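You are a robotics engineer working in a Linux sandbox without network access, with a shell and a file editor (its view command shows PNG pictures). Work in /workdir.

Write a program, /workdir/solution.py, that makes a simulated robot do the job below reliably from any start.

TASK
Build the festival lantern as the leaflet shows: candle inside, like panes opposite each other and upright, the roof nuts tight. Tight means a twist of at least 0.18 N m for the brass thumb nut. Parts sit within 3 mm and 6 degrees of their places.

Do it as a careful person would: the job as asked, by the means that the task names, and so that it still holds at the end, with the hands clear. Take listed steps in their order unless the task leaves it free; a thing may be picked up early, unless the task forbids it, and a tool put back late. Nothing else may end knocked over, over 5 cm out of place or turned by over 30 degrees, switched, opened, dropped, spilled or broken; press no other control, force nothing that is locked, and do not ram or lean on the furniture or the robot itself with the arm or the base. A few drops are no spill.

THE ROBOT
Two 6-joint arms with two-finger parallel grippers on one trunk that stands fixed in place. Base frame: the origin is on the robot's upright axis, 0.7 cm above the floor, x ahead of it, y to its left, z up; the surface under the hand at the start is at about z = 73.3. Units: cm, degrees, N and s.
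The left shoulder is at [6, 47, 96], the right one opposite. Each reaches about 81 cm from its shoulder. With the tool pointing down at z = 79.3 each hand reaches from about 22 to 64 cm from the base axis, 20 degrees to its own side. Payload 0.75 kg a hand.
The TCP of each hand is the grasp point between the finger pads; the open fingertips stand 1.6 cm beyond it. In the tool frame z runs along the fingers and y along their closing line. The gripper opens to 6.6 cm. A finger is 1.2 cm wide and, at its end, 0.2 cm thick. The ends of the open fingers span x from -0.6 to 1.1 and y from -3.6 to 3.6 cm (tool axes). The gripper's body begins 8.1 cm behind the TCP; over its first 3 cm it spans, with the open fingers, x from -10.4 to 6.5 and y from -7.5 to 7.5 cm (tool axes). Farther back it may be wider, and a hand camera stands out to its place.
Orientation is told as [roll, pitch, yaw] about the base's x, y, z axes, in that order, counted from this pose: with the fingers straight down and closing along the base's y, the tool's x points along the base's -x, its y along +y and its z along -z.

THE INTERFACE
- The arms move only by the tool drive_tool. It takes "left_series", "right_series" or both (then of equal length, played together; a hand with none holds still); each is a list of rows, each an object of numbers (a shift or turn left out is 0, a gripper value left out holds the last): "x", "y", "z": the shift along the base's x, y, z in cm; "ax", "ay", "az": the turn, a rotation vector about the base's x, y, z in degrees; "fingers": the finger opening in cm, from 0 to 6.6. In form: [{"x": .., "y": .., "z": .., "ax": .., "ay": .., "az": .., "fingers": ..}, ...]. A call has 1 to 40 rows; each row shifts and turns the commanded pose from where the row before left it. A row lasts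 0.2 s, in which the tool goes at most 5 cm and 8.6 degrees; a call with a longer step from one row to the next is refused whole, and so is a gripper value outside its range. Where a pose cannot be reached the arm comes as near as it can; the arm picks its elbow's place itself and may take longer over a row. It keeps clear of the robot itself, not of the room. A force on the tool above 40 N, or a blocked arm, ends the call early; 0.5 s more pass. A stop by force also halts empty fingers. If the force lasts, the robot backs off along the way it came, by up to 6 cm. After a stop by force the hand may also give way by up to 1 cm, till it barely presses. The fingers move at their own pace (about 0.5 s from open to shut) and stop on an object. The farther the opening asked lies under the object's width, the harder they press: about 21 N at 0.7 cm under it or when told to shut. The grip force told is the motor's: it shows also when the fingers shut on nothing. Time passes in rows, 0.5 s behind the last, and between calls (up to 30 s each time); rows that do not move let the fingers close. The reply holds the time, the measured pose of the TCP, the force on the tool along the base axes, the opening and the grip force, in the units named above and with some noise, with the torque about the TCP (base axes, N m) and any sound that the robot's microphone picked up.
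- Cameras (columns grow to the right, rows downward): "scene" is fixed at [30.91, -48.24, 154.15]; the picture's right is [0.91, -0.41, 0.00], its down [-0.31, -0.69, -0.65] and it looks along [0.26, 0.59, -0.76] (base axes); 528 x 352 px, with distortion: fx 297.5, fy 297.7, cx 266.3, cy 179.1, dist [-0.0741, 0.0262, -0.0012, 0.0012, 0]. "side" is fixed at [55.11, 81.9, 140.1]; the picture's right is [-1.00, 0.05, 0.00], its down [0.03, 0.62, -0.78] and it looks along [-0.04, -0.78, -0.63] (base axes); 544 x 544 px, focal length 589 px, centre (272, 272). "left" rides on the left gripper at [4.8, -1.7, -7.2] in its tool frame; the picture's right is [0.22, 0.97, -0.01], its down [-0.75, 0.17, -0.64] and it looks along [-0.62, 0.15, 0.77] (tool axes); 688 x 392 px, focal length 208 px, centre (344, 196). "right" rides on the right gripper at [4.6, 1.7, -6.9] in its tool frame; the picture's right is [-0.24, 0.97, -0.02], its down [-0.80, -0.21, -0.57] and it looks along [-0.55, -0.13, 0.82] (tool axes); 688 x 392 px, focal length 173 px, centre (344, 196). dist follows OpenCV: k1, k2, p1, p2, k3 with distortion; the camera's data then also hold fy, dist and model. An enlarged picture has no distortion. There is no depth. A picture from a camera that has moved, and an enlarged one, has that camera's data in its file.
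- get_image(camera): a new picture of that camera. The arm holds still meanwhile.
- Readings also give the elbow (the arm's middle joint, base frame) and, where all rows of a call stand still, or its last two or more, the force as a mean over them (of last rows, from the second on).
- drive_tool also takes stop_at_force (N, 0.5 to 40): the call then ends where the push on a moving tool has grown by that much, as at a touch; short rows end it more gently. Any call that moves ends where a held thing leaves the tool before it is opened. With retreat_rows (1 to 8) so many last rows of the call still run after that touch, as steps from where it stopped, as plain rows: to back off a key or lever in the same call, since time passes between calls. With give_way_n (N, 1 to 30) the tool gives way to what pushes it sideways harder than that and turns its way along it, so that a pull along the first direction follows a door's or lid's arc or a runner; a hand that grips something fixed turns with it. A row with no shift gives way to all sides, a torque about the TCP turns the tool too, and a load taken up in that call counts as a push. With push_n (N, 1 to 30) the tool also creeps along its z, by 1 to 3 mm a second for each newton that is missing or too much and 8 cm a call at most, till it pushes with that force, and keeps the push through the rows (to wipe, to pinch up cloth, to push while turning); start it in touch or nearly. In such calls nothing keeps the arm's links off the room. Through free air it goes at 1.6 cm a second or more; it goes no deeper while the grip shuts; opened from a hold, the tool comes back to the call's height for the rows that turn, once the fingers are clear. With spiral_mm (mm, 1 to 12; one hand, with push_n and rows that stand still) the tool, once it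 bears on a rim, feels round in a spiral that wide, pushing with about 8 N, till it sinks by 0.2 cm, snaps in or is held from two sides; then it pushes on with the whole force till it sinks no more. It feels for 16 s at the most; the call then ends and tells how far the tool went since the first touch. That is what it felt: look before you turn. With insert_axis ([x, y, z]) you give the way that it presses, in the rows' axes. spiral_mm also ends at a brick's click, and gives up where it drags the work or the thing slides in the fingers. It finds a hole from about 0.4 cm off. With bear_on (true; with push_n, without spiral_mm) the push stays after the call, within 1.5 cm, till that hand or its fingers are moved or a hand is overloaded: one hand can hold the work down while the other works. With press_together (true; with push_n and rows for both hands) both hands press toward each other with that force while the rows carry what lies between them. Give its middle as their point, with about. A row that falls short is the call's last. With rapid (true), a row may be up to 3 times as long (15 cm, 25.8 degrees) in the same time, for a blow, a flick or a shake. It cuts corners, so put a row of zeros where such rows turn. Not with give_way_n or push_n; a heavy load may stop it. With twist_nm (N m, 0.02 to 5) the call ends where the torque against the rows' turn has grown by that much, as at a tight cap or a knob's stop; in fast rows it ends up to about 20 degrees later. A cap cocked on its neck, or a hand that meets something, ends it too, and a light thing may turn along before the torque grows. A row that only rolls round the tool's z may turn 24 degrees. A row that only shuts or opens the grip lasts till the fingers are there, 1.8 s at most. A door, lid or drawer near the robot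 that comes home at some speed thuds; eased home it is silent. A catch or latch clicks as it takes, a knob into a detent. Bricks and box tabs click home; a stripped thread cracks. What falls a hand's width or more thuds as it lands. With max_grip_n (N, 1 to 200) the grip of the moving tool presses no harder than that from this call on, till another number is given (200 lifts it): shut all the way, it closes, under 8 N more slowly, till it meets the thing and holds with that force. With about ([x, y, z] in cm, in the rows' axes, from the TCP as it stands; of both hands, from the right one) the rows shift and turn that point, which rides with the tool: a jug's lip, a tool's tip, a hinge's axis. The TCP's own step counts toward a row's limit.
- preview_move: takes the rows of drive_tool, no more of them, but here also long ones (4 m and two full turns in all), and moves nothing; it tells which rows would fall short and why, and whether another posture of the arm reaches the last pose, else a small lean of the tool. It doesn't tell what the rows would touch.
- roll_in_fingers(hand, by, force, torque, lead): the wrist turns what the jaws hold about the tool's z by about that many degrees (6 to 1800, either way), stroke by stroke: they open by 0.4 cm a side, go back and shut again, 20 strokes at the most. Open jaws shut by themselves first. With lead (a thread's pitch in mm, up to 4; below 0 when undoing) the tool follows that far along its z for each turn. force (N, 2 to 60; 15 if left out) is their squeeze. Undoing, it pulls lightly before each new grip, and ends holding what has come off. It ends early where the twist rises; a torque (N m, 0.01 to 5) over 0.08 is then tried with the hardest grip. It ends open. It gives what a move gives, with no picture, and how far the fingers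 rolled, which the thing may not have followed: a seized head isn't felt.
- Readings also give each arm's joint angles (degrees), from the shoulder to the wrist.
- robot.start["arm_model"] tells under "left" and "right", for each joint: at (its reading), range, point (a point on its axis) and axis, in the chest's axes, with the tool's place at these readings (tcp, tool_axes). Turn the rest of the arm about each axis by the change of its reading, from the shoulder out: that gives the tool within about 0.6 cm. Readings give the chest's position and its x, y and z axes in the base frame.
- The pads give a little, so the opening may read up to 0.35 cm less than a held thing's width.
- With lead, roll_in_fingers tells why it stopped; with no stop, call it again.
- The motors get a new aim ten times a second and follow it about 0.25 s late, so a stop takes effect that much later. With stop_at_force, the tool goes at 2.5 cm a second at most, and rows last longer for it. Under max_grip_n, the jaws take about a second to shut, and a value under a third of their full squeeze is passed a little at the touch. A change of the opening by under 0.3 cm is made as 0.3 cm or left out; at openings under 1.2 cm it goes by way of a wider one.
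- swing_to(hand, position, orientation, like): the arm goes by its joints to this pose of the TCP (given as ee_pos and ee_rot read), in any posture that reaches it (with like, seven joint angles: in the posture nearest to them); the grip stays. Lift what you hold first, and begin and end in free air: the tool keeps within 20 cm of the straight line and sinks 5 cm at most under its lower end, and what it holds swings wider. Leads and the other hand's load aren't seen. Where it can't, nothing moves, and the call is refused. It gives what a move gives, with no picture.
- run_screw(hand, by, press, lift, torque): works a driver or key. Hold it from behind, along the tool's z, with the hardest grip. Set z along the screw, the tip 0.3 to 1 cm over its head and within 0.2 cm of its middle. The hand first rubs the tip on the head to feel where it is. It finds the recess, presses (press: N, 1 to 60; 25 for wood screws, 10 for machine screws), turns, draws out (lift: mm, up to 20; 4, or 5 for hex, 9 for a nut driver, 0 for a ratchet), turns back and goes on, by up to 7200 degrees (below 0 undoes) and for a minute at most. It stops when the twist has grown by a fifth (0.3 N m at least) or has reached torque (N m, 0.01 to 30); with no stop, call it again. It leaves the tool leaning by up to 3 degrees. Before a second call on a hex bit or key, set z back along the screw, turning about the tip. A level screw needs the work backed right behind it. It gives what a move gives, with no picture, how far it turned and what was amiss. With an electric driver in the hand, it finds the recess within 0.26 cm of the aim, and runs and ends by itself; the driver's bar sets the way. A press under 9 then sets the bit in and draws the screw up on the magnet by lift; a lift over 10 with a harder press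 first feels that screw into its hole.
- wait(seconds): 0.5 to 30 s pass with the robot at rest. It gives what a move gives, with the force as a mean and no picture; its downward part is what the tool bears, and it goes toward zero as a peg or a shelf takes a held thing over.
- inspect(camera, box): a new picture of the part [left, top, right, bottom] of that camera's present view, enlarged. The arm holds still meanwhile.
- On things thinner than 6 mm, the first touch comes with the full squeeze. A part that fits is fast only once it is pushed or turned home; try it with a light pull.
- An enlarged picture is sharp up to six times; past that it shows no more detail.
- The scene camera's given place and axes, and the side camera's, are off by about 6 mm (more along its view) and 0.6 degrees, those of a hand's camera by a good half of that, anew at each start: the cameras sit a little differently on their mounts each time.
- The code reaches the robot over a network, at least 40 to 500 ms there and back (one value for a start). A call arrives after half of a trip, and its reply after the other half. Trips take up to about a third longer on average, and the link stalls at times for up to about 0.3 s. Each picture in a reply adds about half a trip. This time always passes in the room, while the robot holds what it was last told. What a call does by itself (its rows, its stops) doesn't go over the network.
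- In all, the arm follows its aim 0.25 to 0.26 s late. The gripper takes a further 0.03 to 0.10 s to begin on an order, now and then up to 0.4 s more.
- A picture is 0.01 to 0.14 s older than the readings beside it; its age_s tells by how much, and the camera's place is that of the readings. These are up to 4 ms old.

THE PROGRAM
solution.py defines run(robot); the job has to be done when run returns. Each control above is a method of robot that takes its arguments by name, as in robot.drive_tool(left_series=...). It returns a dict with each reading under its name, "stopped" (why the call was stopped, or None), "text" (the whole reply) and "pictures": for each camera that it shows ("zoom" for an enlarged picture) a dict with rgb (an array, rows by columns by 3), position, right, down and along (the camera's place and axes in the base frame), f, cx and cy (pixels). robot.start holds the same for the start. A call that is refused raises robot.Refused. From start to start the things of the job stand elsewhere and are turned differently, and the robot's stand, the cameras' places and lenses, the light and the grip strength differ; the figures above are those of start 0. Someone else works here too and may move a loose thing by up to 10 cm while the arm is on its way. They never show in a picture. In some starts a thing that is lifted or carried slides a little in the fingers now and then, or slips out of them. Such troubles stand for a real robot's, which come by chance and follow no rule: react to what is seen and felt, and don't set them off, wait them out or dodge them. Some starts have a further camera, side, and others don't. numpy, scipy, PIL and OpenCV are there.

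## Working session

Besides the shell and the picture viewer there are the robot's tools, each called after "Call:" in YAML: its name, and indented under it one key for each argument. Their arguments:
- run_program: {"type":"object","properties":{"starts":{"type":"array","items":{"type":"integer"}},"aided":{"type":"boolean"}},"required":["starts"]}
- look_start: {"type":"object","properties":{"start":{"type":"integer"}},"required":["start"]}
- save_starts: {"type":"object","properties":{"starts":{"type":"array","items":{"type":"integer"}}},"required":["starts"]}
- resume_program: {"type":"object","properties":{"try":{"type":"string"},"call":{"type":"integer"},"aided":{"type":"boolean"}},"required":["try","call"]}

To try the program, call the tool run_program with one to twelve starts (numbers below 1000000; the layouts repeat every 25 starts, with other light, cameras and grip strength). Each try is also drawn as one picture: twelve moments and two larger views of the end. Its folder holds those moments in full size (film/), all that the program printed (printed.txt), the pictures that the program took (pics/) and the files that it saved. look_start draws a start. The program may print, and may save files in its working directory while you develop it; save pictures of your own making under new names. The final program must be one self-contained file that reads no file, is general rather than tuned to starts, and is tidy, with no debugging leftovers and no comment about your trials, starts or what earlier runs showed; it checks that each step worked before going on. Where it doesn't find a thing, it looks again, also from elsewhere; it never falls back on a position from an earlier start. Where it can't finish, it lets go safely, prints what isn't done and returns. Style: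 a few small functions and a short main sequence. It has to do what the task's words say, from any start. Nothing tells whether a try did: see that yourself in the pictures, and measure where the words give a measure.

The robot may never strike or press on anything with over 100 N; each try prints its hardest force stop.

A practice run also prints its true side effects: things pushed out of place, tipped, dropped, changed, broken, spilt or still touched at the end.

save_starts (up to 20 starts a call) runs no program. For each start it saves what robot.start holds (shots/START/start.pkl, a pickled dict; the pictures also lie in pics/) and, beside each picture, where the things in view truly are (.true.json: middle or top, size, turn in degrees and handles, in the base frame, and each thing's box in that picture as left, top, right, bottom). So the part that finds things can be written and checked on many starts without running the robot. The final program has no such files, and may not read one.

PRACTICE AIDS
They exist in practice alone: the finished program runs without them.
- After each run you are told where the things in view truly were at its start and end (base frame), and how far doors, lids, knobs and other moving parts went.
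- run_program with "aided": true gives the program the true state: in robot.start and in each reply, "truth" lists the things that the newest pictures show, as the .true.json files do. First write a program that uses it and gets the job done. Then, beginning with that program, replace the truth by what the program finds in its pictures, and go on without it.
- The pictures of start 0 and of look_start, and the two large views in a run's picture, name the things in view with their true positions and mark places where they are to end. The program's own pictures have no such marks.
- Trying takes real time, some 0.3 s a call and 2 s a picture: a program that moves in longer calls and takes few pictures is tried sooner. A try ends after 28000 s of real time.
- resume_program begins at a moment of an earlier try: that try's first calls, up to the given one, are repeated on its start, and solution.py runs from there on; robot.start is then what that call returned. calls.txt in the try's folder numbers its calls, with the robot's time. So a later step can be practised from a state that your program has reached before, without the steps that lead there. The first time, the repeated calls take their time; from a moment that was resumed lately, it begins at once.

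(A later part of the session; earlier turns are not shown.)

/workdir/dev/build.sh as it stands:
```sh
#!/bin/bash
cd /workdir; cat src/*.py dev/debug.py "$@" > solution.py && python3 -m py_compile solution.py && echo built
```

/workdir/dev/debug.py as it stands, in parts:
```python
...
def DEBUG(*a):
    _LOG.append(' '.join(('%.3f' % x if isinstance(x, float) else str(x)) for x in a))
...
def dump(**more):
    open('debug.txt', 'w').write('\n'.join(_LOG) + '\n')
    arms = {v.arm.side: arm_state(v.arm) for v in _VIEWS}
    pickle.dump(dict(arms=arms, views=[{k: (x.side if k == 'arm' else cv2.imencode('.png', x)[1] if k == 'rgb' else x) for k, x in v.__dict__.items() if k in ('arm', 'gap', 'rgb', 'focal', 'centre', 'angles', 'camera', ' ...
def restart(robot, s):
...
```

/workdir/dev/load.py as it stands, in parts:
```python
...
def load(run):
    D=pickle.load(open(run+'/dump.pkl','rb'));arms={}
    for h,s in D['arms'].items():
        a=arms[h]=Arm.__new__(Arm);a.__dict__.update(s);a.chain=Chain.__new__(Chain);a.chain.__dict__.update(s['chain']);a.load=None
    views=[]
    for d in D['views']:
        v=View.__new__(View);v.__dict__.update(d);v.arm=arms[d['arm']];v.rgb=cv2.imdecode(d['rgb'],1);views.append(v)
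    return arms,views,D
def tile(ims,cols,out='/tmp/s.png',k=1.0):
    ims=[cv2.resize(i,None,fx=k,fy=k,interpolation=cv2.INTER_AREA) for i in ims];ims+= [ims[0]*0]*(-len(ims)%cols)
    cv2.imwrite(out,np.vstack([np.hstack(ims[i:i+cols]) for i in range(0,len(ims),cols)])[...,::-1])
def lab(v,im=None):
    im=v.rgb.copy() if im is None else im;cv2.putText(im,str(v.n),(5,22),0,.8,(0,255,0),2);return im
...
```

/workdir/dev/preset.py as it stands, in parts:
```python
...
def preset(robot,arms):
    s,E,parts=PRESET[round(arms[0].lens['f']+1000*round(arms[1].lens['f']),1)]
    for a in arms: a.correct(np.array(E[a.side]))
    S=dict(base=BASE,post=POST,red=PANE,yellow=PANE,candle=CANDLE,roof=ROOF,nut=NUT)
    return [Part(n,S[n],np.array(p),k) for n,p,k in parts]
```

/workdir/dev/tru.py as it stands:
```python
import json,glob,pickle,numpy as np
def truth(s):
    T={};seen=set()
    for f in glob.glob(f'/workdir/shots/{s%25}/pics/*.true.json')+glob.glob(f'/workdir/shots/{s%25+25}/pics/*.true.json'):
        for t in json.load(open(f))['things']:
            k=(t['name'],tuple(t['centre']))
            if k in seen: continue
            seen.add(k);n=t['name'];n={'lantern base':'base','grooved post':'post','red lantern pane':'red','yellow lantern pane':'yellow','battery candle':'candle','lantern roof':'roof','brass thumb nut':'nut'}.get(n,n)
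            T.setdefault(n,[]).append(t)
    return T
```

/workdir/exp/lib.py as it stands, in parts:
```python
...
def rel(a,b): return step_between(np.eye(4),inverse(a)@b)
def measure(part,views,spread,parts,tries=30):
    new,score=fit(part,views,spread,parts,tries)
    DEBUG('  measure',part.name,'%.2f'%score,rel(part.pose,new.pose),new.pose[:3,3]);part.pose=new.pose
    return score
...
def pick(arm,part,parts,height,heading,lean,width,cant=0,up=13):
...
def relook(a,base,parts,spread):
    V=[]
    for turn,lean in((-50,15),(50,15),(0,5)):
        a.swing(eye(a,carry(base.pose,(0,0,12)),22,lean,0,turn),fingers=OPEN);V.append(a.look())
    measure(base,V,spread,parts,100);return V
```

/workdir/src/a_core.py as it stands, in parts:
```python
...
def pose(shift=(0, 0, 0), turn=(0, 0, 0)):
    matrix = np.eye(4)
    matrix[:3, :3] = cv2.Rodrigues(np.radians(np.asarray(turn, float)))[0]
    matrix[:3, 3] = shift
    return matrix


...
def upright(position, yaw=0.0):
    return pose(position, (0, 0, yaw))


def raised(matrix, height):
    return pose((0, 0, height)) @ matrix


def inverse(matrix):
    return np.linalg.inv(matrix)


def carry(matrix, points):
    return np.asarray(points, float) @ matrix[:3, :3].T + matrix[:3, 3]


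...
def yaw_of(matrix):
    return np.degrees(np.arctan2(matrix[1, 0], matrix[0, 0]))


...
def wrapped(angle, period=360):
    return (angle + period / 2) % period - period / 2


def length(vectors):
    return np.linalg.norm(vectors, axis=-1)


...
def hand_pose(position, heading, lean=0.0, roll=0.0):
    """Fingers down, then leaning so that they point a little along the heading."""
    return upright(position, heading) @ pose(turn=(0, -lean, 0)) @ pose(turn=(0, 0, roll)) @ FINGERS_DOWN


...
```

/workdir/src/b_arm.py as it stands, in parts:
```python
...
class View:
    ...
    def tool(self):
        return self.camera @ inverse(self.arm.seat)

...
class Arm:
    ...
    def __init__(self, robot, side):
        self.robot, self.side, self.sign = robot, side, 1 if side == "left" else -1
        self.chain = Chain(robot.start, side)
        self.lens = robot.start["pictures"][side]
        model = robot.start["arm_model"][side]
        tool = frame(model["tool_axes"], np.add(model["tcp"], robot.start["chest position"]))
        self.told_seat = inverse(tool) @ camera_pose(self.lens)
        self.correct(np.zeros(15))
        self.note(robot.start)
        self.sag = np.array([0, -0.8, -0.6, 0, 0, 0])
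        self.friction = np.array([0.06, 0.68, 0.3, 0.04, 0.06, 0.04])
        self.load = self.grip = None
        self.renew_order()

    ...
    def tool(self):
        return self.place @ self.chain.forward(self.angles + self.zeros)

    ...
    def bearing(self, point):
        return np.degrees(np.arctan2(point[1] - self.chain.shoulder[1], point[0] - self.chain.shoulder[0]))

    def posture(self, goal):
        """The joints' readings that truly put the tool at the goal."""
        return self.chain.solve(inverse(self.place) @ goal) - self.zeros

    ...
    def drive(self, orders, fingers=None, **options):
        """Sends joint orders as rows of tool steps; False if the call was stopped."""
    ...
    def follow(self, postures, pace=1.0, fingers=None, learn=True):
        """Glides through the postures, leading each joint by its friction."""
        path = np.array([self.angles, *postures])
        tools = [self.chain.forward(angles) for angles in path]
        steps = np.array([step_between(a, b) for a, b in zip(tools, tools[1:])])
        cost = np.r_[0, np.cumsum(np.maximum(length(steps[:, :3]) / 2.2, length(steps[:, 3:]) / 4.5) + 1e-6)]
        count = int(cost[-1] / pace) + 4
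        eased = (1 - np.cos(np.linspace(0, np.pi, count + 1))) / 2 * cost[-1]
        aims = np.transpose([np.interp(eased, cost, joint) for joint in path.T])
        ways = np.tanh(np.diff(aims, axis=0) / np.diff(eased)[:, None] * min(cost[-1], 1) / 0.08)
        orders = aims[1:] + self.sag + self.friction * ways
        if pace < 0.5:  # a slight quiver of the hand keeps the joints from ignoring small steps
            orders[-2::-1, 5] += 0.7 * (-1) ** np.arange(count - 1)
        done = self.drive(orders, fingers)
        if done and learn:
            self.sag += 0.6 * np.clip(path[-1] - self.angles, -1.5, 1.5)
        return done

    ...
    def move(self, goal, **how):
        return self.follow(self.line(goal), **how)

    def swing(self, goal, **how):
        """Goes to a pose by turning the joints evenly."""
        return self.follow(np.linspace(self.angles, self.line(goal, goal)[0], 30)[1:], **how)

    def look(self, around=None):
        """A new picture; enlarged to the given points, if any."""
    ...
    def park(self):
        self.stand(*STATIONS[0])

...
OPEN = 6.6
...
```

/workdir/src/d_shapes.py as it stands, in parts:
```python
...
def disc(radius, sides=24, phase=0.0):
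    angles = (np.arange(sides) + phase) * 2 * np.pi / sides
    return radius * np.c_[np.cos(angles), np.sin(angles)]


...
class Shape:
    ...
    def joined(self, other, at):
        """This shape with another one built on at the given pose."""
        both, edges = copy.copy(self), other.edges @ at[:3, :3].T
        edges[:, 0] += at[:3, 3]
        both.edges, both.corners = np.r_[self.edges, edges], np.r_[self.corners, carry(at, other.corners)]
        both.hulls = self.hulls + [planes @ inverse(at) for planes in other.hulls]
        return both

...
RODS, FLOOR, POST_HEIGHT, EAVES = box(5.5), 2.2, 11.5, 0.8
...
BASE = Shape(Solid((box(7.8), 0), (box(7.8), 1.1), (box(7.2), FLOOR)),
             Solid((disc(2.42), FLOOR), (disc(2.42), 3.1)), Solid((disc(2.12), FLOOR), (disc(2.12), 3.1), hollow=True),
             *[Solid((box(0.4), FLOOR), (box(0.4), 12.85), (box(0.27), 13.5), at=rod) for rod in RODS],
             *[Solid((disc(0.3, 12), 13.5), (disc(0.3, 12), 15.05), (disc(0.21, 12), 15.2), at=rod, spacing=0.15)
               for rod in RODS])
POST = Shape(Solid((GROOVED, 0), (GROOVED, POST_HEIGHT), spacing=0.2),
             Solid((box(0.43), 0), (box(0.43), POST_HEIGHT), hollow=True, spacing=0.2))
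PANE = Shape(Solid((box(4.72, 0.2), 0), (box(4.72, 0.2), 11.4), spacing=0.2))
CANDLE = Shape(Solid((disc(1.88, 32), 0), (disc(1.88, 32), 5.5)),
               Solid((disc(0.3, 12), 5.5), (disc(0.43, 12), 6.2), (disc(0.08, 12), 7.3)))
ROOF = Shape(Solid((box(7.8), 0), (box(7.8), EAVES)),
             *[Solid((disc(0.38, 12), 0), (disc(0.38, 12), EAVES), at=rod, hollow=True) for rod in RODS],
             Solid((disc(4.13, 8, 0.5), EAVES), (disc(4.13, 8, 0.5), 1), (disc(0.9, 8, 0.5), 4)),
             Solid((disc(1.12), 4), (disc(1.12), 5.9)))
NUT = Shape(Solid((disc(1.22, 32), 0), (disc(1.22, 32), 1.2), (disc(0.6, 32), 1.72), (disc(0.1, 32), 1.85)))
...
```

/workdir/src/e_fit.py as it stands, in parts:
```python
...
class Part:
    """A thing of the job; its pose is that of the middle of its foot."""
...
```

```bash
cd /workdir && python3 - <<'E'
p='src/b_arm.py';s=open(p).read()
s=s.replace("np.array([0.06, 0.68, 0.3, 0.04, 0.06, 0.04])","np.array([0.1, 0.72, 0.35, 0.1, 0.1, 0.1])")
s=s.replace("""        orders = aims[1:] + self.sag + self.friction * ways
        if pace < 0.5:  # a slight quiver of the hand keeps the joints from ignoring small steps
            orders[-2::-1, 5] += 0.7 * (-1) ** np.arange(count - 1)
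        done = self.drive(orders, fingers)
""","""        done = self.drive(aims[1:] + self.sag + self.friction * ways, fingers)
""").replace("0.6 * np.clip","0.4 * np.clip")
open(p,'w').write(s)
E
cat >> exp/lib.py <<'E'
def saved(run):
    S=dict(base=BASE,post=POST,red=PANE,yellow=PANE,candle=CANDLE,roof=ROOF,nut=NUT)
    parts=[Part(n,S[n],p,k) for n,p,k in pickle.load(open(f'/workdir/runs/{run}/dump.pkl','rb'))['parts']];every=list(parts);b=parts[0]
    for p in parts[1:]:
        if length((p.pose-b.pose)[:2,3])<9: build_on(b,p,parts)
    return parts,every
def build_on(b,p,parts):
    b.shape=b.shape.joined(p.shape,inverse(b.placed)@p.placed);parts.remove(p)
def align(arm,part,hold,lantern,seat,entry,parts):
    arm.move(lantern.pose@seat@pose((0,0,entry+1.5))@inverse(hold),pace=.3)
    arm.move(lantern.pose@seat@pose((0,0,entry+.7))@inverse(hold),pace=.3)
    part.pose=arm.tool@hold;v=arm.look();w=arm.look(np.r_[carry(lantern.pose@seat,part.shape.corners*[1.3,1.3,0]+[0,0,entry])])
    measure(part,[v,w],HELD,parts);hold=inverse(arm.tool)@part.pose
    measure(lantern,[v,w],SEATED,parts)
    DEBUG('aligned',rel(lantern.pose@seat@pose((0,0,entry+.7)),part.pose))
    arm.move(lantern.pose@seat@pose((0,0,entry+.3))@inverse(hold),pace=.3)
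    return hold
def wiggle(arm,g,hold,r,turn=0):
    P=[arm.posture(g@pose((r*np.sin(a/2)**2*np.cos(2*a),r*np.sin(a/2)**2*np.sin(2*a),0),(0,0,turn*np.sin(3*a)))@inverse(hold)) for a in np.linspace(0,2*np.pi,25)]
    arm.drive(np.array(P)+arm.sag+arm.friction*np.r_[[np.zeros(6)],np.tanh(np.diff(P,axis=0)/.02)]*[1,0,0,1,1,1]+(arm.order-arm.sag-P[0])*[0,1,1,0,0,0])
E
cat > exp/e9.py <<'E'

def run(robot):
  try:
    arms=L,R=restart(robot,22);preset(robot,arms);parts,every=saved('018_start22')
    base=parts[0];s=base.scale
    panes=[p for p in parts if p.shape is PANE][::-1]
    for pane,side,lean in zip(panes,(0,180,90,270),(0,0,10,25)):
        b=L.bearing(pane.pose[:3,3]);h=b+wrapped(yaw_of(pane.pose)-b,180)
        hold=pick(L,pane,parts,10*s,h,lean,.8)
        seats=[upright((0,0,0),side)@upright(np.r_[0,5.5,FLOOR]*s,a) for a in(0,180)]
        seat=min(seats,key=lambda S:abs(L.posture(base.pose@S@inverse(hold))[5]))
        entry=11.5*s
        L.move(base.pose@seat@pose((0,0,entry+3))@inverse(hold))
        hold=align(L,pane,hold,base,seat,entry,parts)
        for z in (entry-.6,entry-1.5,entry-3,4,1,0,-.3):
            g=base.pose@seat@pose((0,0,z));L.move(g@inverse(hold),pace=.3,learn=False)
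            e=rel(g,L.tool@hold);DEBUG('down',z,e,L.reply['left_ft_force'],L.reply['left_wrist_torque'])
            for r in (.15,.25,.35):
                if e[2]<.35 or z<1: break
                wiggle(L,g,hold,r,1);e=rel(g,L.tool@hold);DEBUG(' wiggled',r,e,L.reply['left_ft_force'],L.reply['left_wrist_torque'])
            if z>entry-2: pane.pose=L.tool@hold;measure(pane,[L.look(pane.corners)],HELD*2,parts)
            if e[2]>.8: L.look();return
        L.drive([L.order],fingers=2);L.move(raised(L.tool,6),pace=.5)
        pane.pose=base.pose@seat;build_on(base,pane,parts)
    V=relook(L,base,parts,SEATED)
    L.park()
  finally: dump(parts=[(p.name,p.pose,p.scale) for p in every])
E
dev/build.sh dev/preset.py exp/lib.py exp/e9.py
```

```text
built
```

Call:
resume_program:
  try: "018_start22"
  call: 171

```text
start 22: the program ran to its end; ended at 500 s after 92 calls; force stops 1, the hardest at 43 N; side effects: lantern pane2 is still touched; picture: runs/023_start22/film.png
truly, at the start (base frame, cm): lantern base middle [53.3, 9.3, 81.7], turned -73.0 degrees; grooved post middle [47.5, 41.1, 80.9], turned -21.0 degrees; grooved post middle [54.0, 43.2, 80.9], turned -75.0 degrees; grooved post middle [58.7, 47.5, 80.9], turned -137.0 degrees; grooved post middle [64.0, 46.7, 80.9], turned 120.0 degrees; red lantern pane middle [67.5, 36.6, 80.8], turned -71.0 degrees; yellow lantern pane middle [56.2, 32.7, 80.8], turned -71.0 degrees; red lantern pane middle [61.8, 34.6, 80.8], turned -71.0 degrees; yellow lantern pane middle [50.5, 30.8, 80.8], turned -71.0 degrees; battery candle middle [58.0, -32.9, 77.8], turned 113.0 degrees; lantern roof middle [67.6, -17.1, 77.1], turned -85.0 degrees; brass thumb nut middle [44.9, -10.6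, 75.1], turned 105.0 degrees; brass thumb nut middle [52.7, -17.0, 75.1], turned 138.0 degrees; brass thumb nut middle [40.2, -13.2, 75.1], turned 111.0 degrees; brass thumb nut middle [49.3, -12.9, 75.1], turned 72.0 degrees; pine parts board middle [57.4, 37.9, 75.6], turned -71.0 degrees
truly, at the end (base frame, cm): lantern base middle [33.4, 6.4, 81.7], turned -51.0 degrees; grooved post middle [32.6, -1.3, 82.1], turned -51.0 degrees; grooved post middle [41.1, 5.7, 82.1], turned -141.0 degrees; grooved post middle [25.7, 7.2, 82.1], turned 129.0 degrees; grooved post middle [34.2, 14.2, 82.1], turned 35.0 degrees; red lantern pane middle [67.6, 36.6, 80.8], turned -71.0 degrees; yellow lantern pane middle [29.1, 2.8, 82.0], turned -51.0 degrees; red lantern pane middle [30.2, 10.2, 91.1], turned -130.0 degrees; yellow lantern pane middle [37.6, 9.9, 82.0], turned -50.0 degrees; battery candle middle [58.0, -32.9, 77.8], turned 113.0 degrees; lantern roof middle [67.6, -17.1, 77.1], turned -85.0 degrees; brass thumb nut middle [44.9, -10.6, 75.1], turned 105.0 degrees; brass thumb nut middle [52.7, -17.0, 75.1], turned 138.0 degrees; brass thumb nut middle [40.2, -13.2, 75.1], turned 111.0 degrees; brass thumb nut middle [49.3, -12.9, 75.1], turned 72.0 degrees; white melon seed dish middle [49.0, -42.5, 75.9], turned 31.0 degrees
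```

```bash
cd /workdir && grep -v '^    \. ' runs/023_start22/debug.txt | head -80
```

```text
  measure yellow 0.81 [ 0.01 -0.18 -0.06 -1.16  0.33 -1.3 ] [50.72 31.27 75.23]
at grasp [-0.01 -0.11  0.36  0.12 -0.04  0.13]
shut [ 0.01 -0.21  0.37  0.31  0.07  0.23]
  measure yellow 0.77 [-0.03  0.14 -0.04  0.79 -0.28  0.05] [50.91 31.26 88.09]
  measure yellow 0.89 [ 0.01  0.05 -0.38  0.41  0.15  0.05] [35.8  10.63 88.08]
  measure base 0.64 [ 0.   -0.03  0.    0.    0.01  0.42] [32.07  6.53 74.04]
aligned [-0.1   0.11 -0.38  0.48  0.34 -0.25]
down 10.900 [-0.01 -0.05  0.04 -0.13  0.05 -0.12] [0.2, 1.1, 0.6] [0.08, 0.08, -0.02]
  measure yellow 0.96 [-0.01  0.02 -0.22 -0.02 -0.04 -0.03] [35.77 10.47 86.98]
down 10.000 [ 0.   -0.06  0.15 -0.13  0.05 -0.12] [1.1, 0.2, 1.5] [0.07, 0.09, -0.01]
  measure yellow 0.96 [-0.03  0.04 -0.17  0.07 -0.01 -0.07] [35.77 10.49 86.25]
down 8.500 [-0.03 -0.05  0.04 -0.13  0.06 -0.03] [0.7, -0.6, 0.6] [0.07, 0.11, -0.01]
down 4 [ 0.01 -0.04  0.11 -0.14 -0.04 -0.05] [0.8, 0.0, 0.8] [0.05, 0.11, 0.02]
down 1 [ 0.01 -0.04  0.08 -0.04  0.05 -0.07] [-0.4, -0.1, 0.4] [0.08, 0.05, 0.02]
down 0 [ 0.03 -0.01  0.09 -0.05 -0.05 -0.07] [0.5, -0.3, 0.4] [0.06, 0.07, 0.03]
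down -0.300 [ 0.06 -0.02  0.36 -0.05 -0.05 -0.07] [0.1, 0.5, 6.4] [0.32, 0.33, -0.01]
  measure yellow 0.75 [ 0.05  0.31 -0.09  1.52  0.02 -0.54] [57.06 33.3  75.06]
at grasp [ 0.03 -0.01 -0.   -0.12 -0.03 -0.07]
shut [ 0.01 -0.06  0.02 -0.12 -0.03 -0.07]
  measure yellow 0.75 [-0.09 -0.01  0.09 -0.11  0.36 -0.27] [56.87 33.38 87.67]
  measure yellow 0.78 [ 0.08  0.1   0.01  0.48 -0.03  0.26] [28.46  2.41 88.27]
  measure base 0.63 [-0.    0.03 -0.09  0.08 -0.14 -0.38] [32.08  6.55 73.95]
aligned [ 0.14  0.09 -0.04  0.36  0.19  0.82]
down 10.900 [ 0.08 -0.13  0.67 -0.2  -0.41  0.04] [2.7, -5.8, 5.6] [0.37, 0.3, -0.04]
 wiggled 0.150 [ 0.01  0.17  0.69 -0.08 -0.53 -0.16] [0.3, -0.8, -0.1] [0.12, 0.08, 0.02]
 wiggled 0.250 [-0.14  0.15  0.68  0.02 -0.33 -0.17] [-0.9, 2.6, -0.8] [0.09, 0.03, 0.01]
 wiggled 0.350 [ 0.01  0.23  0.31  0.22 -0.33 -0.18] [2.6, -1.3, -0.9] [0.07, -0.06, -0.03]
  measure yellow 0.77 [ 0.01  0.04 -0.06  0.18  0.08 -0.21] [28.49  2.64 87.26]
down 10.000 [ 0.19  0.23  0.22  0.22 -0.13  0.02] [1.6, -0.7, 1.7] [0.18, 0.06, -0.06]
  measure yellow 0.84 [-0.05 -0.03 -0.15 -0.18  0.41 -0.33] [28.53  2.51 86.19]
down 8.500 [ 0.23  0.23  0.13  0.12 -0.33  0.11] [0.8, -1.8, 1.0] [0.2, 0.01, -0.03]
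down 4 [ 0.18  0.23  0.28  0.13 -0.23  0.09] [0.4, -0.2, 1.9] [0.23, 0.01, -0.05]
down 1 [ 0.2   0.16  0.24  0.14 -0.13 -0.02] [0.7, -0.8, 1.8] [0.18, 0.02, -0.03]
down 0 [ 0.18  0.13  0.28  0.14 -0.13 -0.03] [1.0, 0.5, 0.5] [0.24, -0.03, -0.05]
down -0.300 [ 0.2   0.14  0.4   0.14 -0.23 -0.03] [0.0, -0.1, 4.3] [0.21, -0.02, 0.0]
  measure red 0.94 [-0.01  0.11 -0.02  3.22  0.02  0.33] [62.55 35.14 75.02]
at grasp [-0.08  0.06 -0.06 -0.2   0.1  -0.03]
shut [-0.05  0.11  0.06 -0.32 -0.2  -0.12]
  measure red 0.67 [ 0.38 -0.01 -0.08 -0.01 -2.1  -0.02] [60.82 35.04 87.74]
  measure red 0.63 [ 0.07 -0.    0.05 -0.04  0.04 -0.09] [27.99 10.21 88.67]
  measure base 0.64 [ 0.02 -0.03  0.   -0.03 -0.02  0.1 ] [32.07  6.51 73.95]
aligned [ 0.   -0.03  0.31  0.05 -0.03 -0.11]
down 10.900 [ 0.05  0.13  0.23  0.15 -0.02 -0.01] [0.5, -1.9, 8.0] [0.39, -0.15, -0.01]
  measure red 0.71 [-0.03  0.03  0.12  0.08 -0.19  0.81] [28.12 10.07 87.41]
down 10.000 [ 0.92  0.18  0.67  0.64 -0.73 -0.35] [-0.6, -4.3, 11.4] [0.33, -0.14, 0.0]
 wiggled 0.150 [ 1.29 -0.14  0.35  0.25 -0.69 -1.41] [-1.9, -2.7, 7.5] [0.06, 0.02, -0.04]
 wiggled 0.250 [ 1.24 -0.1   0.31  0.35 -0.69 -1.29] [-1.5, -4.4, 7.7] [0.07, -0.03, -0.02]
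  measure red 0.60 [-0.68  0.01 -0.05  0.36  5.51  2.79] [27.58  9.84 86.42]
down 8.500 [ 2.3  -0.02  1.07  1.12 -1.43 -1.59] [-3.7, -7.4, 14.8] [0.34, -0.1, 0.06]
 wiggled 0.150 [ 2.45 -0.15  0.81  0.92 -1.51 -1.92] [-5.1, -4.5, 10.5] [0.01, -0.1, 0.02]
 wiggled 0.250 [ 2.53 -0.25  0.67  0.62 -1.5  -2.06] [-5.4, -5.1, 9.4] [0.11, -0.06, -0.02]
 wiggled 0.350 [ 2.49 -0.19  0.54  0.72 -1.41 -1.95] [-3.3, -7.2, 11.3] [0.2, -0.13, 0.03]
down 4 [ 3.26  0.41  3.37  2.58 -2.51  0.13] [-3.6, 2.9, -1.7] [-0.07, 0.04, 0.2]
 wiggled 0.150 [ 0.96  1.96  3.53  4.5  -1.24  0.48] [-2.3, -0.8, 1.5] [0.26, 0.21, 0.26]
 wiggled 0.250 [ 0.8   2.    3.48  4.6  -1.04  0.39] [-1.4, -0.5, 2.0] [0.25, 0.16, 0.33]
 wiggled 0.350 [ 0.76  2.02  3.44  4.51 -0.93  0.17] [-2.6, 0.7, 0.6] [0.21, 0.17, 0.26]
```

```bash
cd /workdir && grep -n 'view' runs/023_start22/debug.txt | tr '\n' ' '; python3 -c "
exec(open('dev/load.py').read())
A,V,D=load('runs/023_start22')
tile([lab(V[i],cv2.convertScaleAbs(V[i].rgb,alpha=1.5)) for i in (2,3,8,9,14,15,16,17)],2)"
```

```text
3:    . view 0 left f=484 13:    . view 1 left f=330 18:    . view 2 left f=212 19:    . view 3 left f=479 26:    . view 4 left f=341 30:    . view 5 left f=341 46:    . view 6 left f=492 56:    . view 7 left f=335 61:    . view 8 left f=212 62:    . view 9 left f=477 75:    . view 10 left f=334 79:    . view 11 left f=334 95:    . view 12 left f=479 105:    . view 13 left f=320 110:    . view 14 left f=212 111:    . view 15 left f=535 118:    . view 16 left f=318 126:    . view 17 left f=318 144:    . view 18 left f=212 
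```

View /tmp/s.png

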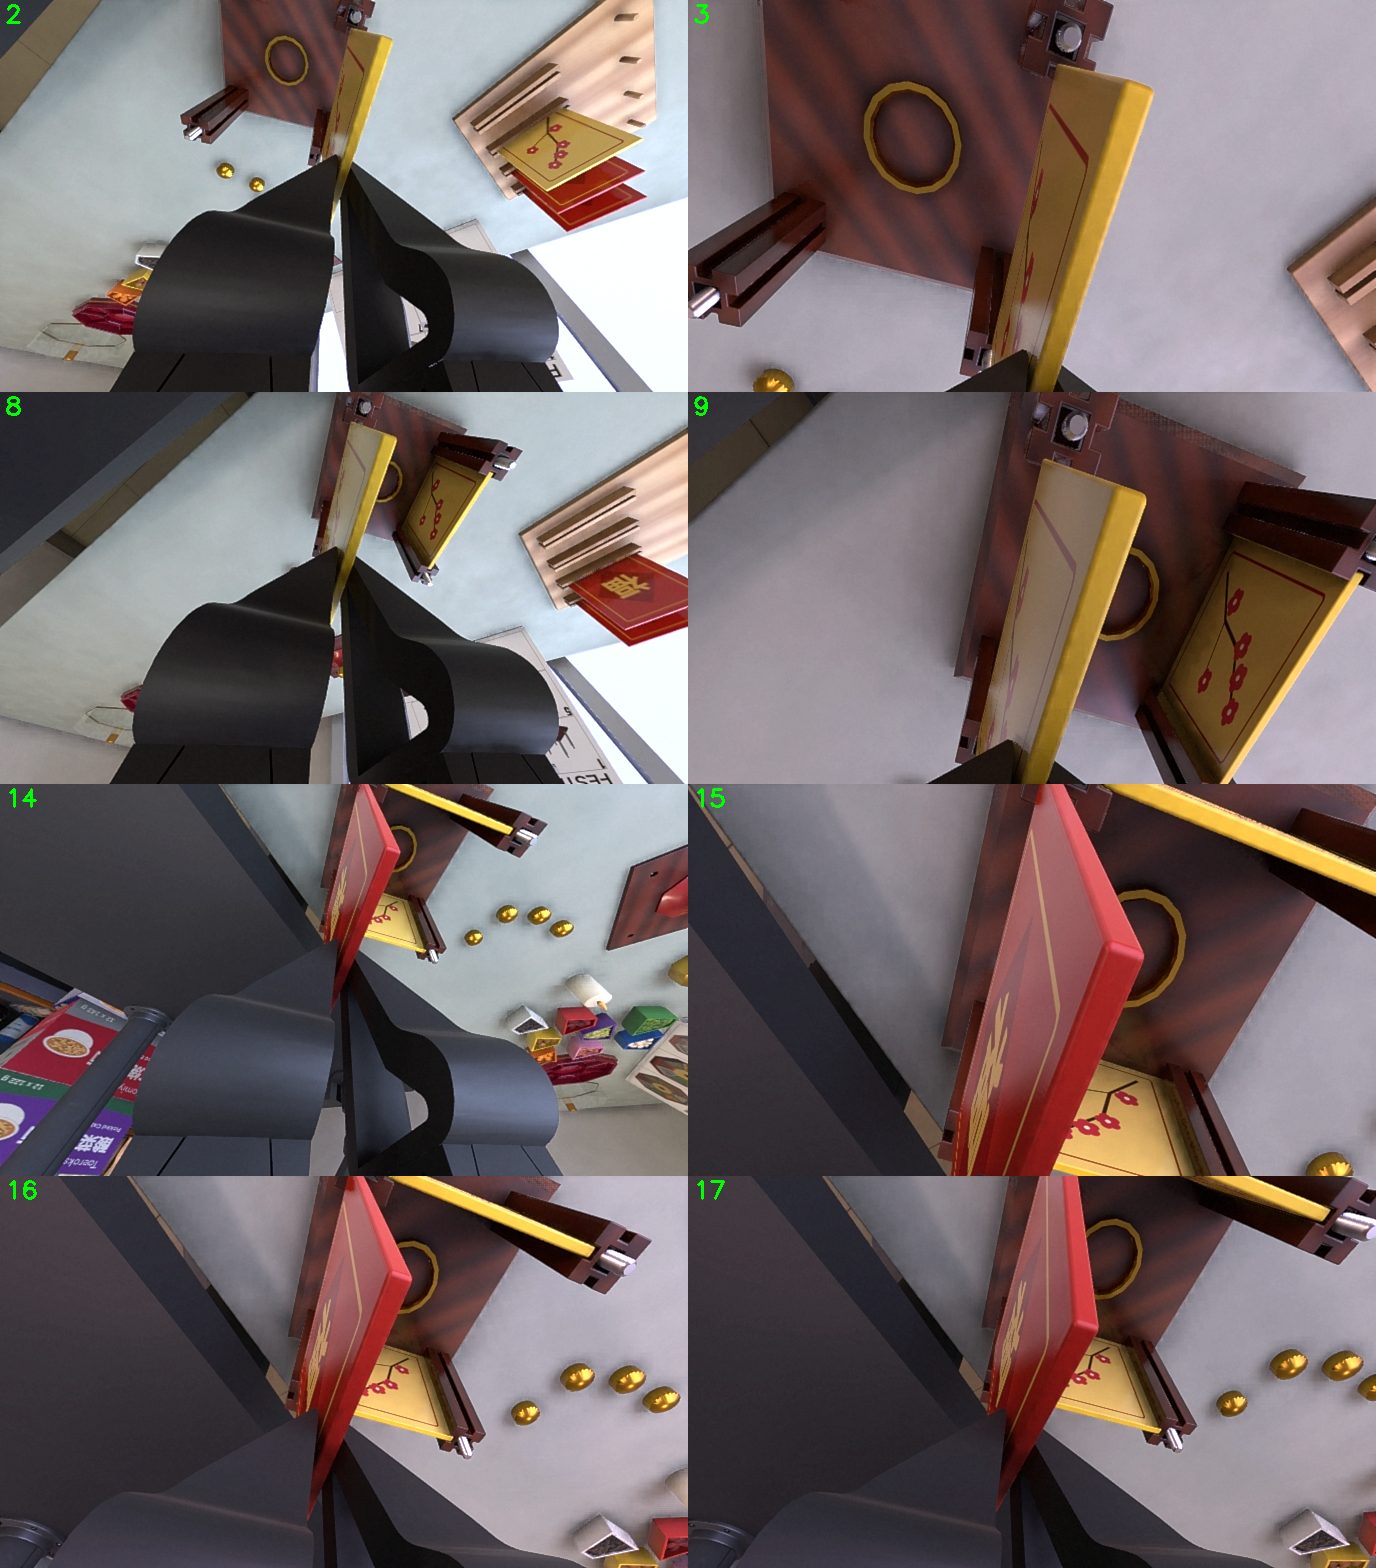

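```bash
cd /workdir && cat >> exp/lib.py <<'E'
CARRIED=np.array([.3,.3,.4,1,2,1.5,0])
def watch(arm,points):
    V=[];c=points.mean(0)
    G=[hand_pose(c,-h*arm.sign,22)@pose(-carry(arm.seat,(0,0,34))) for h in (72,138)]
    for g in sorted(G,key=lambda g:length((g-arm.tool)[:3,3])):
        if length((g-arm.tool)[:3,3])>1: arm.swing(g,fingers=OPEN)
        V.append(arm.look(points))
    return V
def sight(arm,other,part,hold,lantern,seat,entry,parts):
    V=watch(other,carry(lantern.pose@seat,np.r_[np.c_[disc(7),[entry-4]*24],np.c_[disc(7),[entry+6]*24]]))
    part.pose=arm.tool@hold;measure(lantern,V,SEATED*1.5,parts);measure(part,V,CARRIED,parts,60)
    DEBUG('seen',rel(lantern.pose@seat@pose((0,0,entry)),part.pose))
    return inverse(arm.tool)@part.pose
E
cat > exp/e9.py <<'E'

def run(robot):
  out=[]
  try:
    arms=L,R=restart(robot,22);preset(robot,arms);parts,every=saved('018_start22')
    base=parts[0];s=base.scale;rng=np.random.default_rng(0)
    panes=[p for p in parts if p.shape is PANE][::-1]
    for pane,side,lean in zip(panes,(0,180,90,270),(0,0,10,25)):
        b=L.bearing(pane.pose[:3,3]);h=b+wrapped(yaw_of(pane.pose)-b,180)
        hold=pick(L,pane,parts,10*s,h,lean,.8)
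        seats=[upright((0,0,0),side)@upright(np.r_[0,5.5,FLOOR]*s,a) for a in(0,180)]
        seat=min(seats,key=lambda S:abs(L.posture(base.pose@S@inverse(hold))[5]))
        entry=11.5*s;at=lambda z,o=(0,0):base.pose@seat@pose((*o,z))
        L.move(at(entry+3)@inverse(hold));L.move(at(entry+1)@inverse(hold),pace=.3)
        for k in range(3):
            hold=sight(L,R,pane,hold,base,seat,entry,parts);L.move(at(entry+(.6,.9,.4)[k])@inverse(hold),pace=.3)
        for k in range(40):
            o=rng.normal(size=2)*.06*(k<14)
            L.move(at(entry+.9,o)@inverse(hold),pace=.3);L.move(at(entry+.3,o)@inverse(hold),pace=.3)
            e0=rel(at(entry),L.tool@hold);F0=L.reply['left_ft_force'][2]
            L.move(at(entry-.45,o)@inverse(hold),pace=.1,learn=False)
            e=rel(at(entry),L.tool@hold);F=L.reply['left_ft_force'][2];out.append(np.r_[side,o,e0,e,F0,F])
            if k>=14 and e[2]<-.25 and F-F0<3: break
        else: return
        hold=sight(L,R,pane,hold,base,seat,entry,parts)
        for z in (entry-1,entry-2,4,1,0,-.3):
            L.move(at(z)@inverse(hold),pace=.3,learn=False);e=rel(at(z),L.tool@hold);DEBUG('down',z,e,L.reply['left_ft_force'])
            if L.reply['left_ft_force'][2]>7 and z>0: return
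        L.drive([L.order],fingers=2);L.move(raised(L.tool,6),pace=.5)
        pane.pose=base.pose@seat;build_on(base,pane,parts)
    L.park();R.park()
  finally: dump(parts=[(p.name,p.pose,p.scale) for p in every],out=out)
E
dev/build.sh dev/preset.py exp/lib.py exp/e9.py
```

```text
built
```

Call:
resume_program:
  try: "018_start22"
  call: 171

```text
start 22: the program crashed; ended at 330 s after 18 calls; force stops 0; side effects: lantern pane3 is still touched; picture: runs/024_start22/film.png
truly, at the start (base frame, cm): lantern base middle [53.3, 9.3, 81.7], turned -73.0 degrees; grooved post middle [47.5, 41.1, 80.9], turned -21.0 degrees; grooved post middle [54.0, 43.2, 80.9], turned -75.0 degrees; grooved post middle [58.7, 47.5, 80.9], turned -137.0 degrees; grooved post middle [64.0, 46.7, 80.9], turned 120.0 degrees; red lantern pane middle [67.5, 36.6, 80.8], turned -71.0 degrees; yellow lantern pane middle [56.2, 32.7, 80.8], turned -71.0 degrees; red lantern pane middle [61.8, 34.6, 80.8], turned -71.0 degrees; yellow lantern pane middle [50.5, 30.8, 80.8], turned -71.0 degrees; battery candle middle [58.0, -32.9, 77.8], turned 113.0 degrees; lantern roof middle [67.6, -17.1, 77.1], turned -85.0 degrees; brass thumb nut middle [44.9, -10.6, 75.1], turned 105.0 degrees; brass thumb nut middle [52.7, -17.0, 75.1], turned 138.0 degrees; brass thumb nut middle [40.2, -13.2, 75.1], turned 111.0 degrees; brass thumb nut middle [49.3, -12.9, 75.1], turned 72.0 degrees; pine parts board middle [57.4, 37.9, 75.6], turned -71.0 degrees
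truly, at the end (base frame, cm): lantern base middle [32.1, 5.8, 81.7], turned -43.0 degrees; grooved post middle [32.3, -1.9, 82.1], turned -43.0 degrees; grooved post middle [39.8, 6.1, 82.1], turned -134.0 degrees; grooved post middle [24.3, 5.5, 82.1], turned 138.0 degrees; grooved post middle [31.7, 13.6, 82.1], turned 46.0 degrees; red lantern pane middle [67.5, 36.6, 80.8], turned -71.0 degrees; yellow lantern pane middle [56.2, 32.7, 80.8], turned -71.0 degrees; red lantern pane middle [61.9, 34.6, 80.8], turned -71.0 degrees; yellow lantern pane middle [35.6, 10.1, 94.5], turned -42.0 degrees; battery candle middle [58.0, -32.9, 77.8], turned 113.0 degrees; lantern roof middle [67.6, -17.1, 77.1], turned -85.0 degrees; brass thumb nut middle [44.9, -10.6, 75.1], turned 105.0 degrees; brass thumb nut middle [52.7, -17.0, 75.1], turned 138.0 degrees; brass thumb nut middle [40.2, -13.2, 75.1], turned 111.0 degrees; brass thumb nut middle [49.3, -12.9, 75.1], turned 72.0 degrees; pine parts board middle [57.4, 37.9, 75.6], turned -71.0 degrees
Traceback (most recent call last):
  File "solution.py", line 717, in run
    hold=sight(L,R,pane,hold,base,seat,entry,parts);L.move(at(entry+(.6,.9,.4)[k])@inverse(hold),pace=.3)
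  File "solution.py", line 698, in sight
    V=watch(other,carry(lantern.pose@seat,np.r_[np.c_[disc(7),[entry-4]*24],np.c_[disc(7),[entry+6]*24]]))
  File "solution.py", line 694, in watch
    if length((g-arm.tool)[:3,3])>1: arm.swing(g,fingers=OPEN)
                                     ~~~~~~~~~^^^^^^^^^^^^^^^^
  File "solution.py", line 287, in swing
    return self.follow(np.linspace(self.angles, self.line(goal, goal)[0], 30)[1:], **how)
                                                ~~~~~~~~~^^^^^^^^^^^^
  File "solution.py", line 279, in line
    raise Failure(f"the {self.side} hand cannot reach {goal[:3, 3].round()}")
<run_path>.Failure: the right hand cannot reach [ 50.  -5. 104.]
```

```bash
cd /workdir && grep -v '^    \. ' runs/024_start22/debug.txt | grep -v '^down\|^at\|^shut'| head -70
```

```text
  measure yellow 0.72 [ 0.02  0.03 -0.07 -0.1   0.2  -1.32] [50.92 31.33 75.22]
  measure yellow 0.97 [ 0.03 -0.   -0.09  0.02 -0.04  0.16] [50.9  31.27 87.98]
```

```bash
cd /workdir && sed -i 's/for h in (72,138)/for h in (50,115)/' exp/lib.py && dev/build.sh dev/preset.py exp/lib.py exp/e9.py
```

```text
built
```

Call:
resume_program:
  try: "018_start22"
  call: 171

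```text
start 22: the program ran to its end; ended at 887 s after 314 calls; force stops 0; side effects: lantern pane2 is still touched; picture: runs/025_start22/film.png
truly, at the start (base frame, cm): lantern base middle [53.3, 9.3, 81.7], turned -73.0 degrees; grooved post middle [47.5, 41.1, 80.9], turned -21.0 degrees; grooved post middle [54.0, 43.2, 80.9], turned -75.0 degrees; grooved post middle [58.7, 47.5, 80.9], turned -137.0 degrees; grooved post middle [64.0, 46.7, 80.9], turned 120.0 degrees; red lantern pane middle [67.5, 36.6, 80.8], turned -71.0 degrees; yellow lantern pane middle [56.2, 32.7, 80.8], turned -71.0 degrees; red lantern pane middle [61.8, 34.6, 80.8], turned -71.0 degrees; yellow lantern pane middle [50.5, 30.8, 80.8], turned -71.0 degrees; battery candle middle [58.0, -32.9, 77.8], turned 113.0 degrees; lantern roof middle [67.6, -17.1, 77.1], turned -85.0 degrees; brass thumb nut middle [44.9, -10.6, 75.1], turned 105.0 degrees; brass thumb nut middle [52.7, -17.0, 75.1], turned 138.0 degrees; brass thumb nut middle [40.2, -13.2, 75.1], turned 111.0 degrees; brass thumb nut middle [49.3, -12.9, 75.1], turned 72.0 degrees; pine parts board middle [57.4, 37.9, 75.6], turned -71.0 degrees
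truly, at the end (base frame, cm): lantern base middle [32.0, 5.8, 81.7], turned -42.0 degrees; grooved post middle [32.4, -2.0, 82.1], turned -42.0 degrees; grooved post middle [39.8, 6.1, 82.1], turned -133.0 degrees; grooved post middle [24.3, 5.4, 82.1], turned 137.0 degrees; grooved post middle [31.7, 13.5, 82.1], turned 48.0 degrees; red lantern pane middle [67.5, 36.5, 80.8], turned -71.0 degrees; yellow lantern pane middle [28.3, 1.6, 82.0], turned -42.0 degrees; red lantern pane middle [27.8, 9.3, 93.3], turned -133.0 degrees; yellow lantern pane middle [35.6, 9.8, 82.0], turned -42.0 degrees; battery candle middle [58.0, -32.9, 77.8], turned 113.0 degrees; lantern roof middle [67.6, -17.1, 77.1], turned -85.0 degrees; brass thumb nut middle [44.9, -10.6, 75.1], turned 105.0 degrees; brass thumb nut middle [52.7, -17.0, 75.1], turned 138.0 degrees; brass thumb nut middle [40.2, -13.2, 75.1], turned 111.0 degrees; brass thumb nut middle [49.3, -12.9, 75.1], turned 72.0 degrees
```

```bash
cd /workdir && grep -v '^    \. ' runs/025_start22/debug.txt | grep -v '^down\|^at\|^shut'| head -70
```

```text
  measure yellow 0.82 [-0.01 -0.17 -0.05 -1.2   0.32 -1.32] [50.72 31.29 75.23]
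  measure yellow 0.95 [ 0.04  0.21 -0.16  1.19 -0.03  0.16] [50.88 31.21 87.96]
  measure base 0.65 [-0.1  -0.13  0.27 -0.11  0.18  0.3 ] [31.93  6.52 74.31]
  measure yellow 0.78 [-0.12  0.01  0.35 -0.1   0.11 -0.08] [35.73 10.61 88.95]
seen [-0.1   0.12  0.93 -0.05  0.08 -0.22]
  measure base 0.65 [-0.03 -0.    0.02  0.03  0.18  0.01] [31.9   6.53 74.33]
  measure yellow 0.74 [ 0.03 -0.07  0.03 -0.25 -0.   -0.1 ] [35.77 10.45 88.8 ]
seen [ 0.02  0.05  0.76 -0.27 -0.3   0.16]
  measure base 0.65 [-0.   -0.01  0.04 -0.01  0.12 -0.08] [31.89  6.53 74.36]
  measure yellow 0.77 [ 0.03 -0.01  0.01 -0.02 -0.04 -0.  ] [35.77 10.41 88.89]
seen [ 0.01  0.02  0.81 -0.1  -0.47  0.23]
  measure base 0.66 [-0.    0.01 -0.01 -0.03  0.03 -0.06] [31.9   6.54 74.35]
  measure yellow 0.71 [-0.04  0.07 -0.11  0.49  0.32 -0.04] [35.72 10.59 87.42]
seen [-0.13  0.1  -0.65  0.56  0.31 -0.06]
  measure yellow 0.73 [ 0.05  0.25 -0.11  1.41  0.07 -0.54] [57.01 33.28 75.04]
  measure yellow 0.79 [ 0.04  0.09  0.12  0.42 -0.02 -0.22] [57.25 33.19 88.19]
  measure base 0.64 [ 0.02  0.08 -0.06  0.14 -0.   -0.04] [31.96  6.58 74.29]
  measure yellow 0.79 [-0.04 -0.26  0.33 -1.33  0.62  0.26] [28.07  2.32 89.36]
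seen [-0.14 -0.2   1.4  -1.42  0.78  0.41]
  measure base 0.62 [ 0.01  0.02 -0.    0.02 -0.02  0.04] [31.98  6.59 74.28]
  measure yellow 0.83 [-0.01 -0.04  0.06 -0.56 -0.04 -0.  ] [28.18  2.44 88.7 ]
seen [-0.14 -0.05  0.74 -0.63  0.13  0.1 ]
  measure base 0.61 [-0.01 -0.01  0.    0.04  0.03 -0.06] [31.97  6.59 74.29]
  measure yellow 0.81 [ 0.01 -0.05 -0.03 -0.24 -0.25  0.02] [28.31  2.38 88.79]
seen [ 0.    0.01  0.84 -0.32 -0.26  0.05]
  measure base 0.63 [ 0.01 -0.   -0.01 -0.03 -0.04  0.04] [31.98  6.58 74.28]
  measure yellow 0.81 [ 0.    0.05 -0.01  0.06  0.03  0.01] [28.28  2.43 87.52]
seen [-0.05  0.02 -0.43  0.07  0.11  0.01]
  measure red 0.95 [ 0.2  -0.4  -0.04  1.71  0.12  0.26] [62.13 34.79 75.01]
  measure red 0.88 [-0.14 -0.26  0.04 -1.51  0.18  0.16] [60.31 35.02 88.  ]
  measure base 0.69 [ 0.01 -0.05 -0.01 -0.09 -0.15  0.16] [31.95  6.54 74.27]
  measure red 0.83 [ 0.    0.   -0.14 -0.44 -0.87  0.13] [28.   10.28 89.06]
seen [-0.12 -0.09  1.03 -0.65 -0.82 -0.01]
  measure base 0.68 [ 0.01  0.01 -0.01 -0.05 -0.05  0.04] [31.96  6.54 74.27]
  measure red 0.81 [-0.04 -0.02 -0.02 -0.16  0.1  -0.13] [27.93 10.17 88.85]
seen [ 0.03 -0.06  0.83 -0.15  0.07 -0.25]
  measure base 0.69 [ 0.02 -0.03 -0.02 -0.03  0.   -0.02] [31.96  6.5  74.25]
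  measure red 0.82 [ 0.    0.01 -0.01 -0.15 -0.05 -0.14] [28.02 10.03 88.95]
seen [ 0.04  0.08  0.95  0.19  0.02 -0.1 ]
```

```bash
cd /workdir && python3 -c "
exec(open('dev/load.py').read())
A,V,D=load('runs/025_start22')
O=np.array(D['out']);print(O[:56,[0,3,4,8,9,10,11,14,15,16]])
tile([lab(V[i],cv2.convertScaleAbs(V[i].rgb,alpha=1.5)) for i in (6,7,26,27)],2)"
```

```text
[[  0.    -0.01   0.03   0.23   0.07  -0.01  -0.45   0.02   1.     1.7 ]
 [  0.     0.09  -0.03   0.03   0.05  -0.01  -0.52   0.02   1.3    0.6 ]
 [  0.    -0.07  -0.03   0.03  -0.05   0.03  -0.38   0.12   1.8    0.3 ]
 [  0.     0.1    0.06   0.13   0.08   0.05  -0.28  -0.08   1.4    0.9 ]
 [  0.    -0.07   0.    -0.27  -0.05  -0.05  -0.32   0.22   1.2    1.8 ]
 [  0.     0.06   0.     0.04  -0.07   0.08  -0.31   0.02   1.3    1.3 ]
 [  0.    -0.16  -0.07   0.03  -0.12  -0.05  -0.41   0.02   1.3    2.1 ]
 [  0.    -0.01  -0.06   0.03  -0.1   -0.01  -0.66   0.12   1.4   -1.1 ]
 [  0.    -0.12  -0.03   0.13   0.02  -0.03  -0.36   0.02   0.     1.  ]
 [  0.     0.1    0.11  -0.17  -0.02   0.11  -0.25  -0.18   0.8    0.5 ]
 [  0.    -0.04   0.12  -0.17   0.08   0.1   -0.5   -0.17   1.     1.  ]
 [  0.    -0.03  -0.02   0.13  -0.01  -0.02  -0.22   0.12   1.1    1.  ]
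 [  0.     0.1   -0.04   0.13   0.08  -0.02  -0.31   0.22   2.1    1.4 ]
 [  0.    -0.07  -0.07  -0.06  -0.03   0.03  -0.35  -0.08  -0.5    0.5 ]
 [  0.    -0.06   0.02  -0.07  -0.09   0.05  -0.55  -0.08  -0.3    0.9 ]
 [180.    -0.1   -0.03  -0.06  -0.14   0.01  -0.66  -0.07   0.8    1.1 ]
 [180.    -0.02   0.07   0.13  -0.07   0.08  -0.48  -0.07   1.     0.7 ]
 [180.    -0.05   0.03  -0.06   0.01   0.09  -0.42  -0.07   0.2    1.6 ]
 [180.    -0.14  -0.01  -0.06  -0.12   0.08  -0.29   0.33   0.1    1.1 ]
 [180.     0.02   0.11   0.24   0.07   0.05  -0.33  -0.16   1.5    1.2 ]
 [180.    -0.06   0.11  -0.16   0.03   0.08  -0.22  -0.17   0.7    1.8 ]
 [180.     0.04   0.06   0.23   0.07  -0.03  -0.26   0.14   0.6    0.9 ]
 [180.     0.01  -0.08  -0.16  -0.03  -0.04  -0.38   0.03   1.1    0.1 ]
 [180.     0.12   0.09   0.04  -0.03   0.14  -0.43   0.03   1.3    1.  ]
 [180.     0.01   0.13   0.04   0.08   0.02  -0.45  -0.07  -0.1    1.6 ]
 [180.     0.02  -0.07  -0.06  -0.11   0.04  -0.55   0.02   0.5   -3.3 ]
 [180.    -0.03  -0.04  -0.06   0.1   -0.04  -0.34  -0.07   1.     1.8 ]
 [180.    -0.03   0.06  -0.17  -0.11   0.03  -0.45   0.13   1.1   -0.4 ]
 [180.     0.1    0.02   0.14  -0.01   0.07  -0.41   0.13  -0.5    1.  ]
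 [180.    -0.06   0.11   0.13   0.02   0.06  -0.2    0.03   1.4    0.9 ]
 [180.    -0.01  -0.01   0.04  -0.04  -0.03  -0.43   0.03   0.9    1.1 ]
 [ 90.     0.06  -0.14   0.15   0.08   0.18  -0.     0.36   0.4   11.7 ]
 [ 90.    -0.08  -0.06   0.07  -0.08  -0.07  -0.4    0.25   0.1    1.9 ]
 [ 90.     0.06   0.07   0.27   0.08   0.15  -0.04  -0.12   1.2   10.  ]
 [ 90.     0.07  -0.14  -0.03  -0.04   0.16  -0.05   0.03   1.9   11.2 ]
 [ 90.     0.04   0.03  -0.01  -0.02   0.21  -0.11   0.09   1.6   10.  ]
 [ 90.    -0.03  -0.14   0.25  -0.     0.1   -0.1    0.13   0.6    6.4 ]
 [ 90.     0.13  -0.14   0.26   0.09   0.12  -0.13  -0.4    1.6    4.8 ]
 [ 90.     0.05   0.15  -0.1   -0.     0.25  -0.11  -0.08   1.3    6.7 ]
 [ 90.     0.01   0.14  -0.2    0.06   0.16  -0.11  -0.12   1.2    5.  ]
 [ 90.    -0.05  -0.06  -0.05  -0.01   0.02  -0.12   0.06   0.6    7.8 ]
 [ 90.    -0.05  -0.02   0.2    0.03   0.1   -0.13   0.11   0.2    6.4 ]
 [ 90.    -0.11   0.02  -0.07   0.01   0.14  -0.15  -0.07   1.     4.  ]
 [ 90.    -0.     0.04  -0.05  -0.02   0.33  -0.15   0.13   1.8   11.3 ]
 [ 90.     0.02   0.09   0.04  -0.02   0.12  -0.18   0.06   2.1    6.7 ]
 [ 90.    -0.01  -0.03   0.27  -0.05   0.2   -0.17  -0.06   0.5    9.8 ]
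 [ 90.    -0.05  -0.05  -0.06  -0.06   0.    -0.16   0.17   1.1    1.5 ]
 [ 90.    -0.04   0.02   0.17  -0.07   0.11  -0.18  -0.04   1.2    7.6 ]
 [ 90.    -0.08  -0.04   0.07  -0.08   0.16  -0.16  -0.17   1.4    7.6 ]
 [ 90.    -0.03  -0.03  -0.36  -0.07   0.05  -0.19  -0.     0.9    8.2 ]
 [ 90.    -0.07  -0.08   0.25  -0.08   0.04  -0.19   0.08   0.8    6.2 ]
 [ 90.    -0.05  -0.04  -0.14  -0.04   0.15  -0.17  -0.23   1.6    6.5 ]
 [ 90.    -0.02   0.01   0.17  -0.06   0.17  -0.15  -0.09  -1.6    7.  ]
 [ 90.    -0.01   0.03   0.08  -0.03   0.08  -0.17  -0.23   0.4    6.9 ]
 [ 90.    -0.02   0.    -0.03  -0.03   0.08  -0.16  -0.02   1.7    6.1 ]
 [ 90.    -0.02  -0.16   0.04  -0.01   0.1   -0.19  -0.     0.9    7.1 ]]
```

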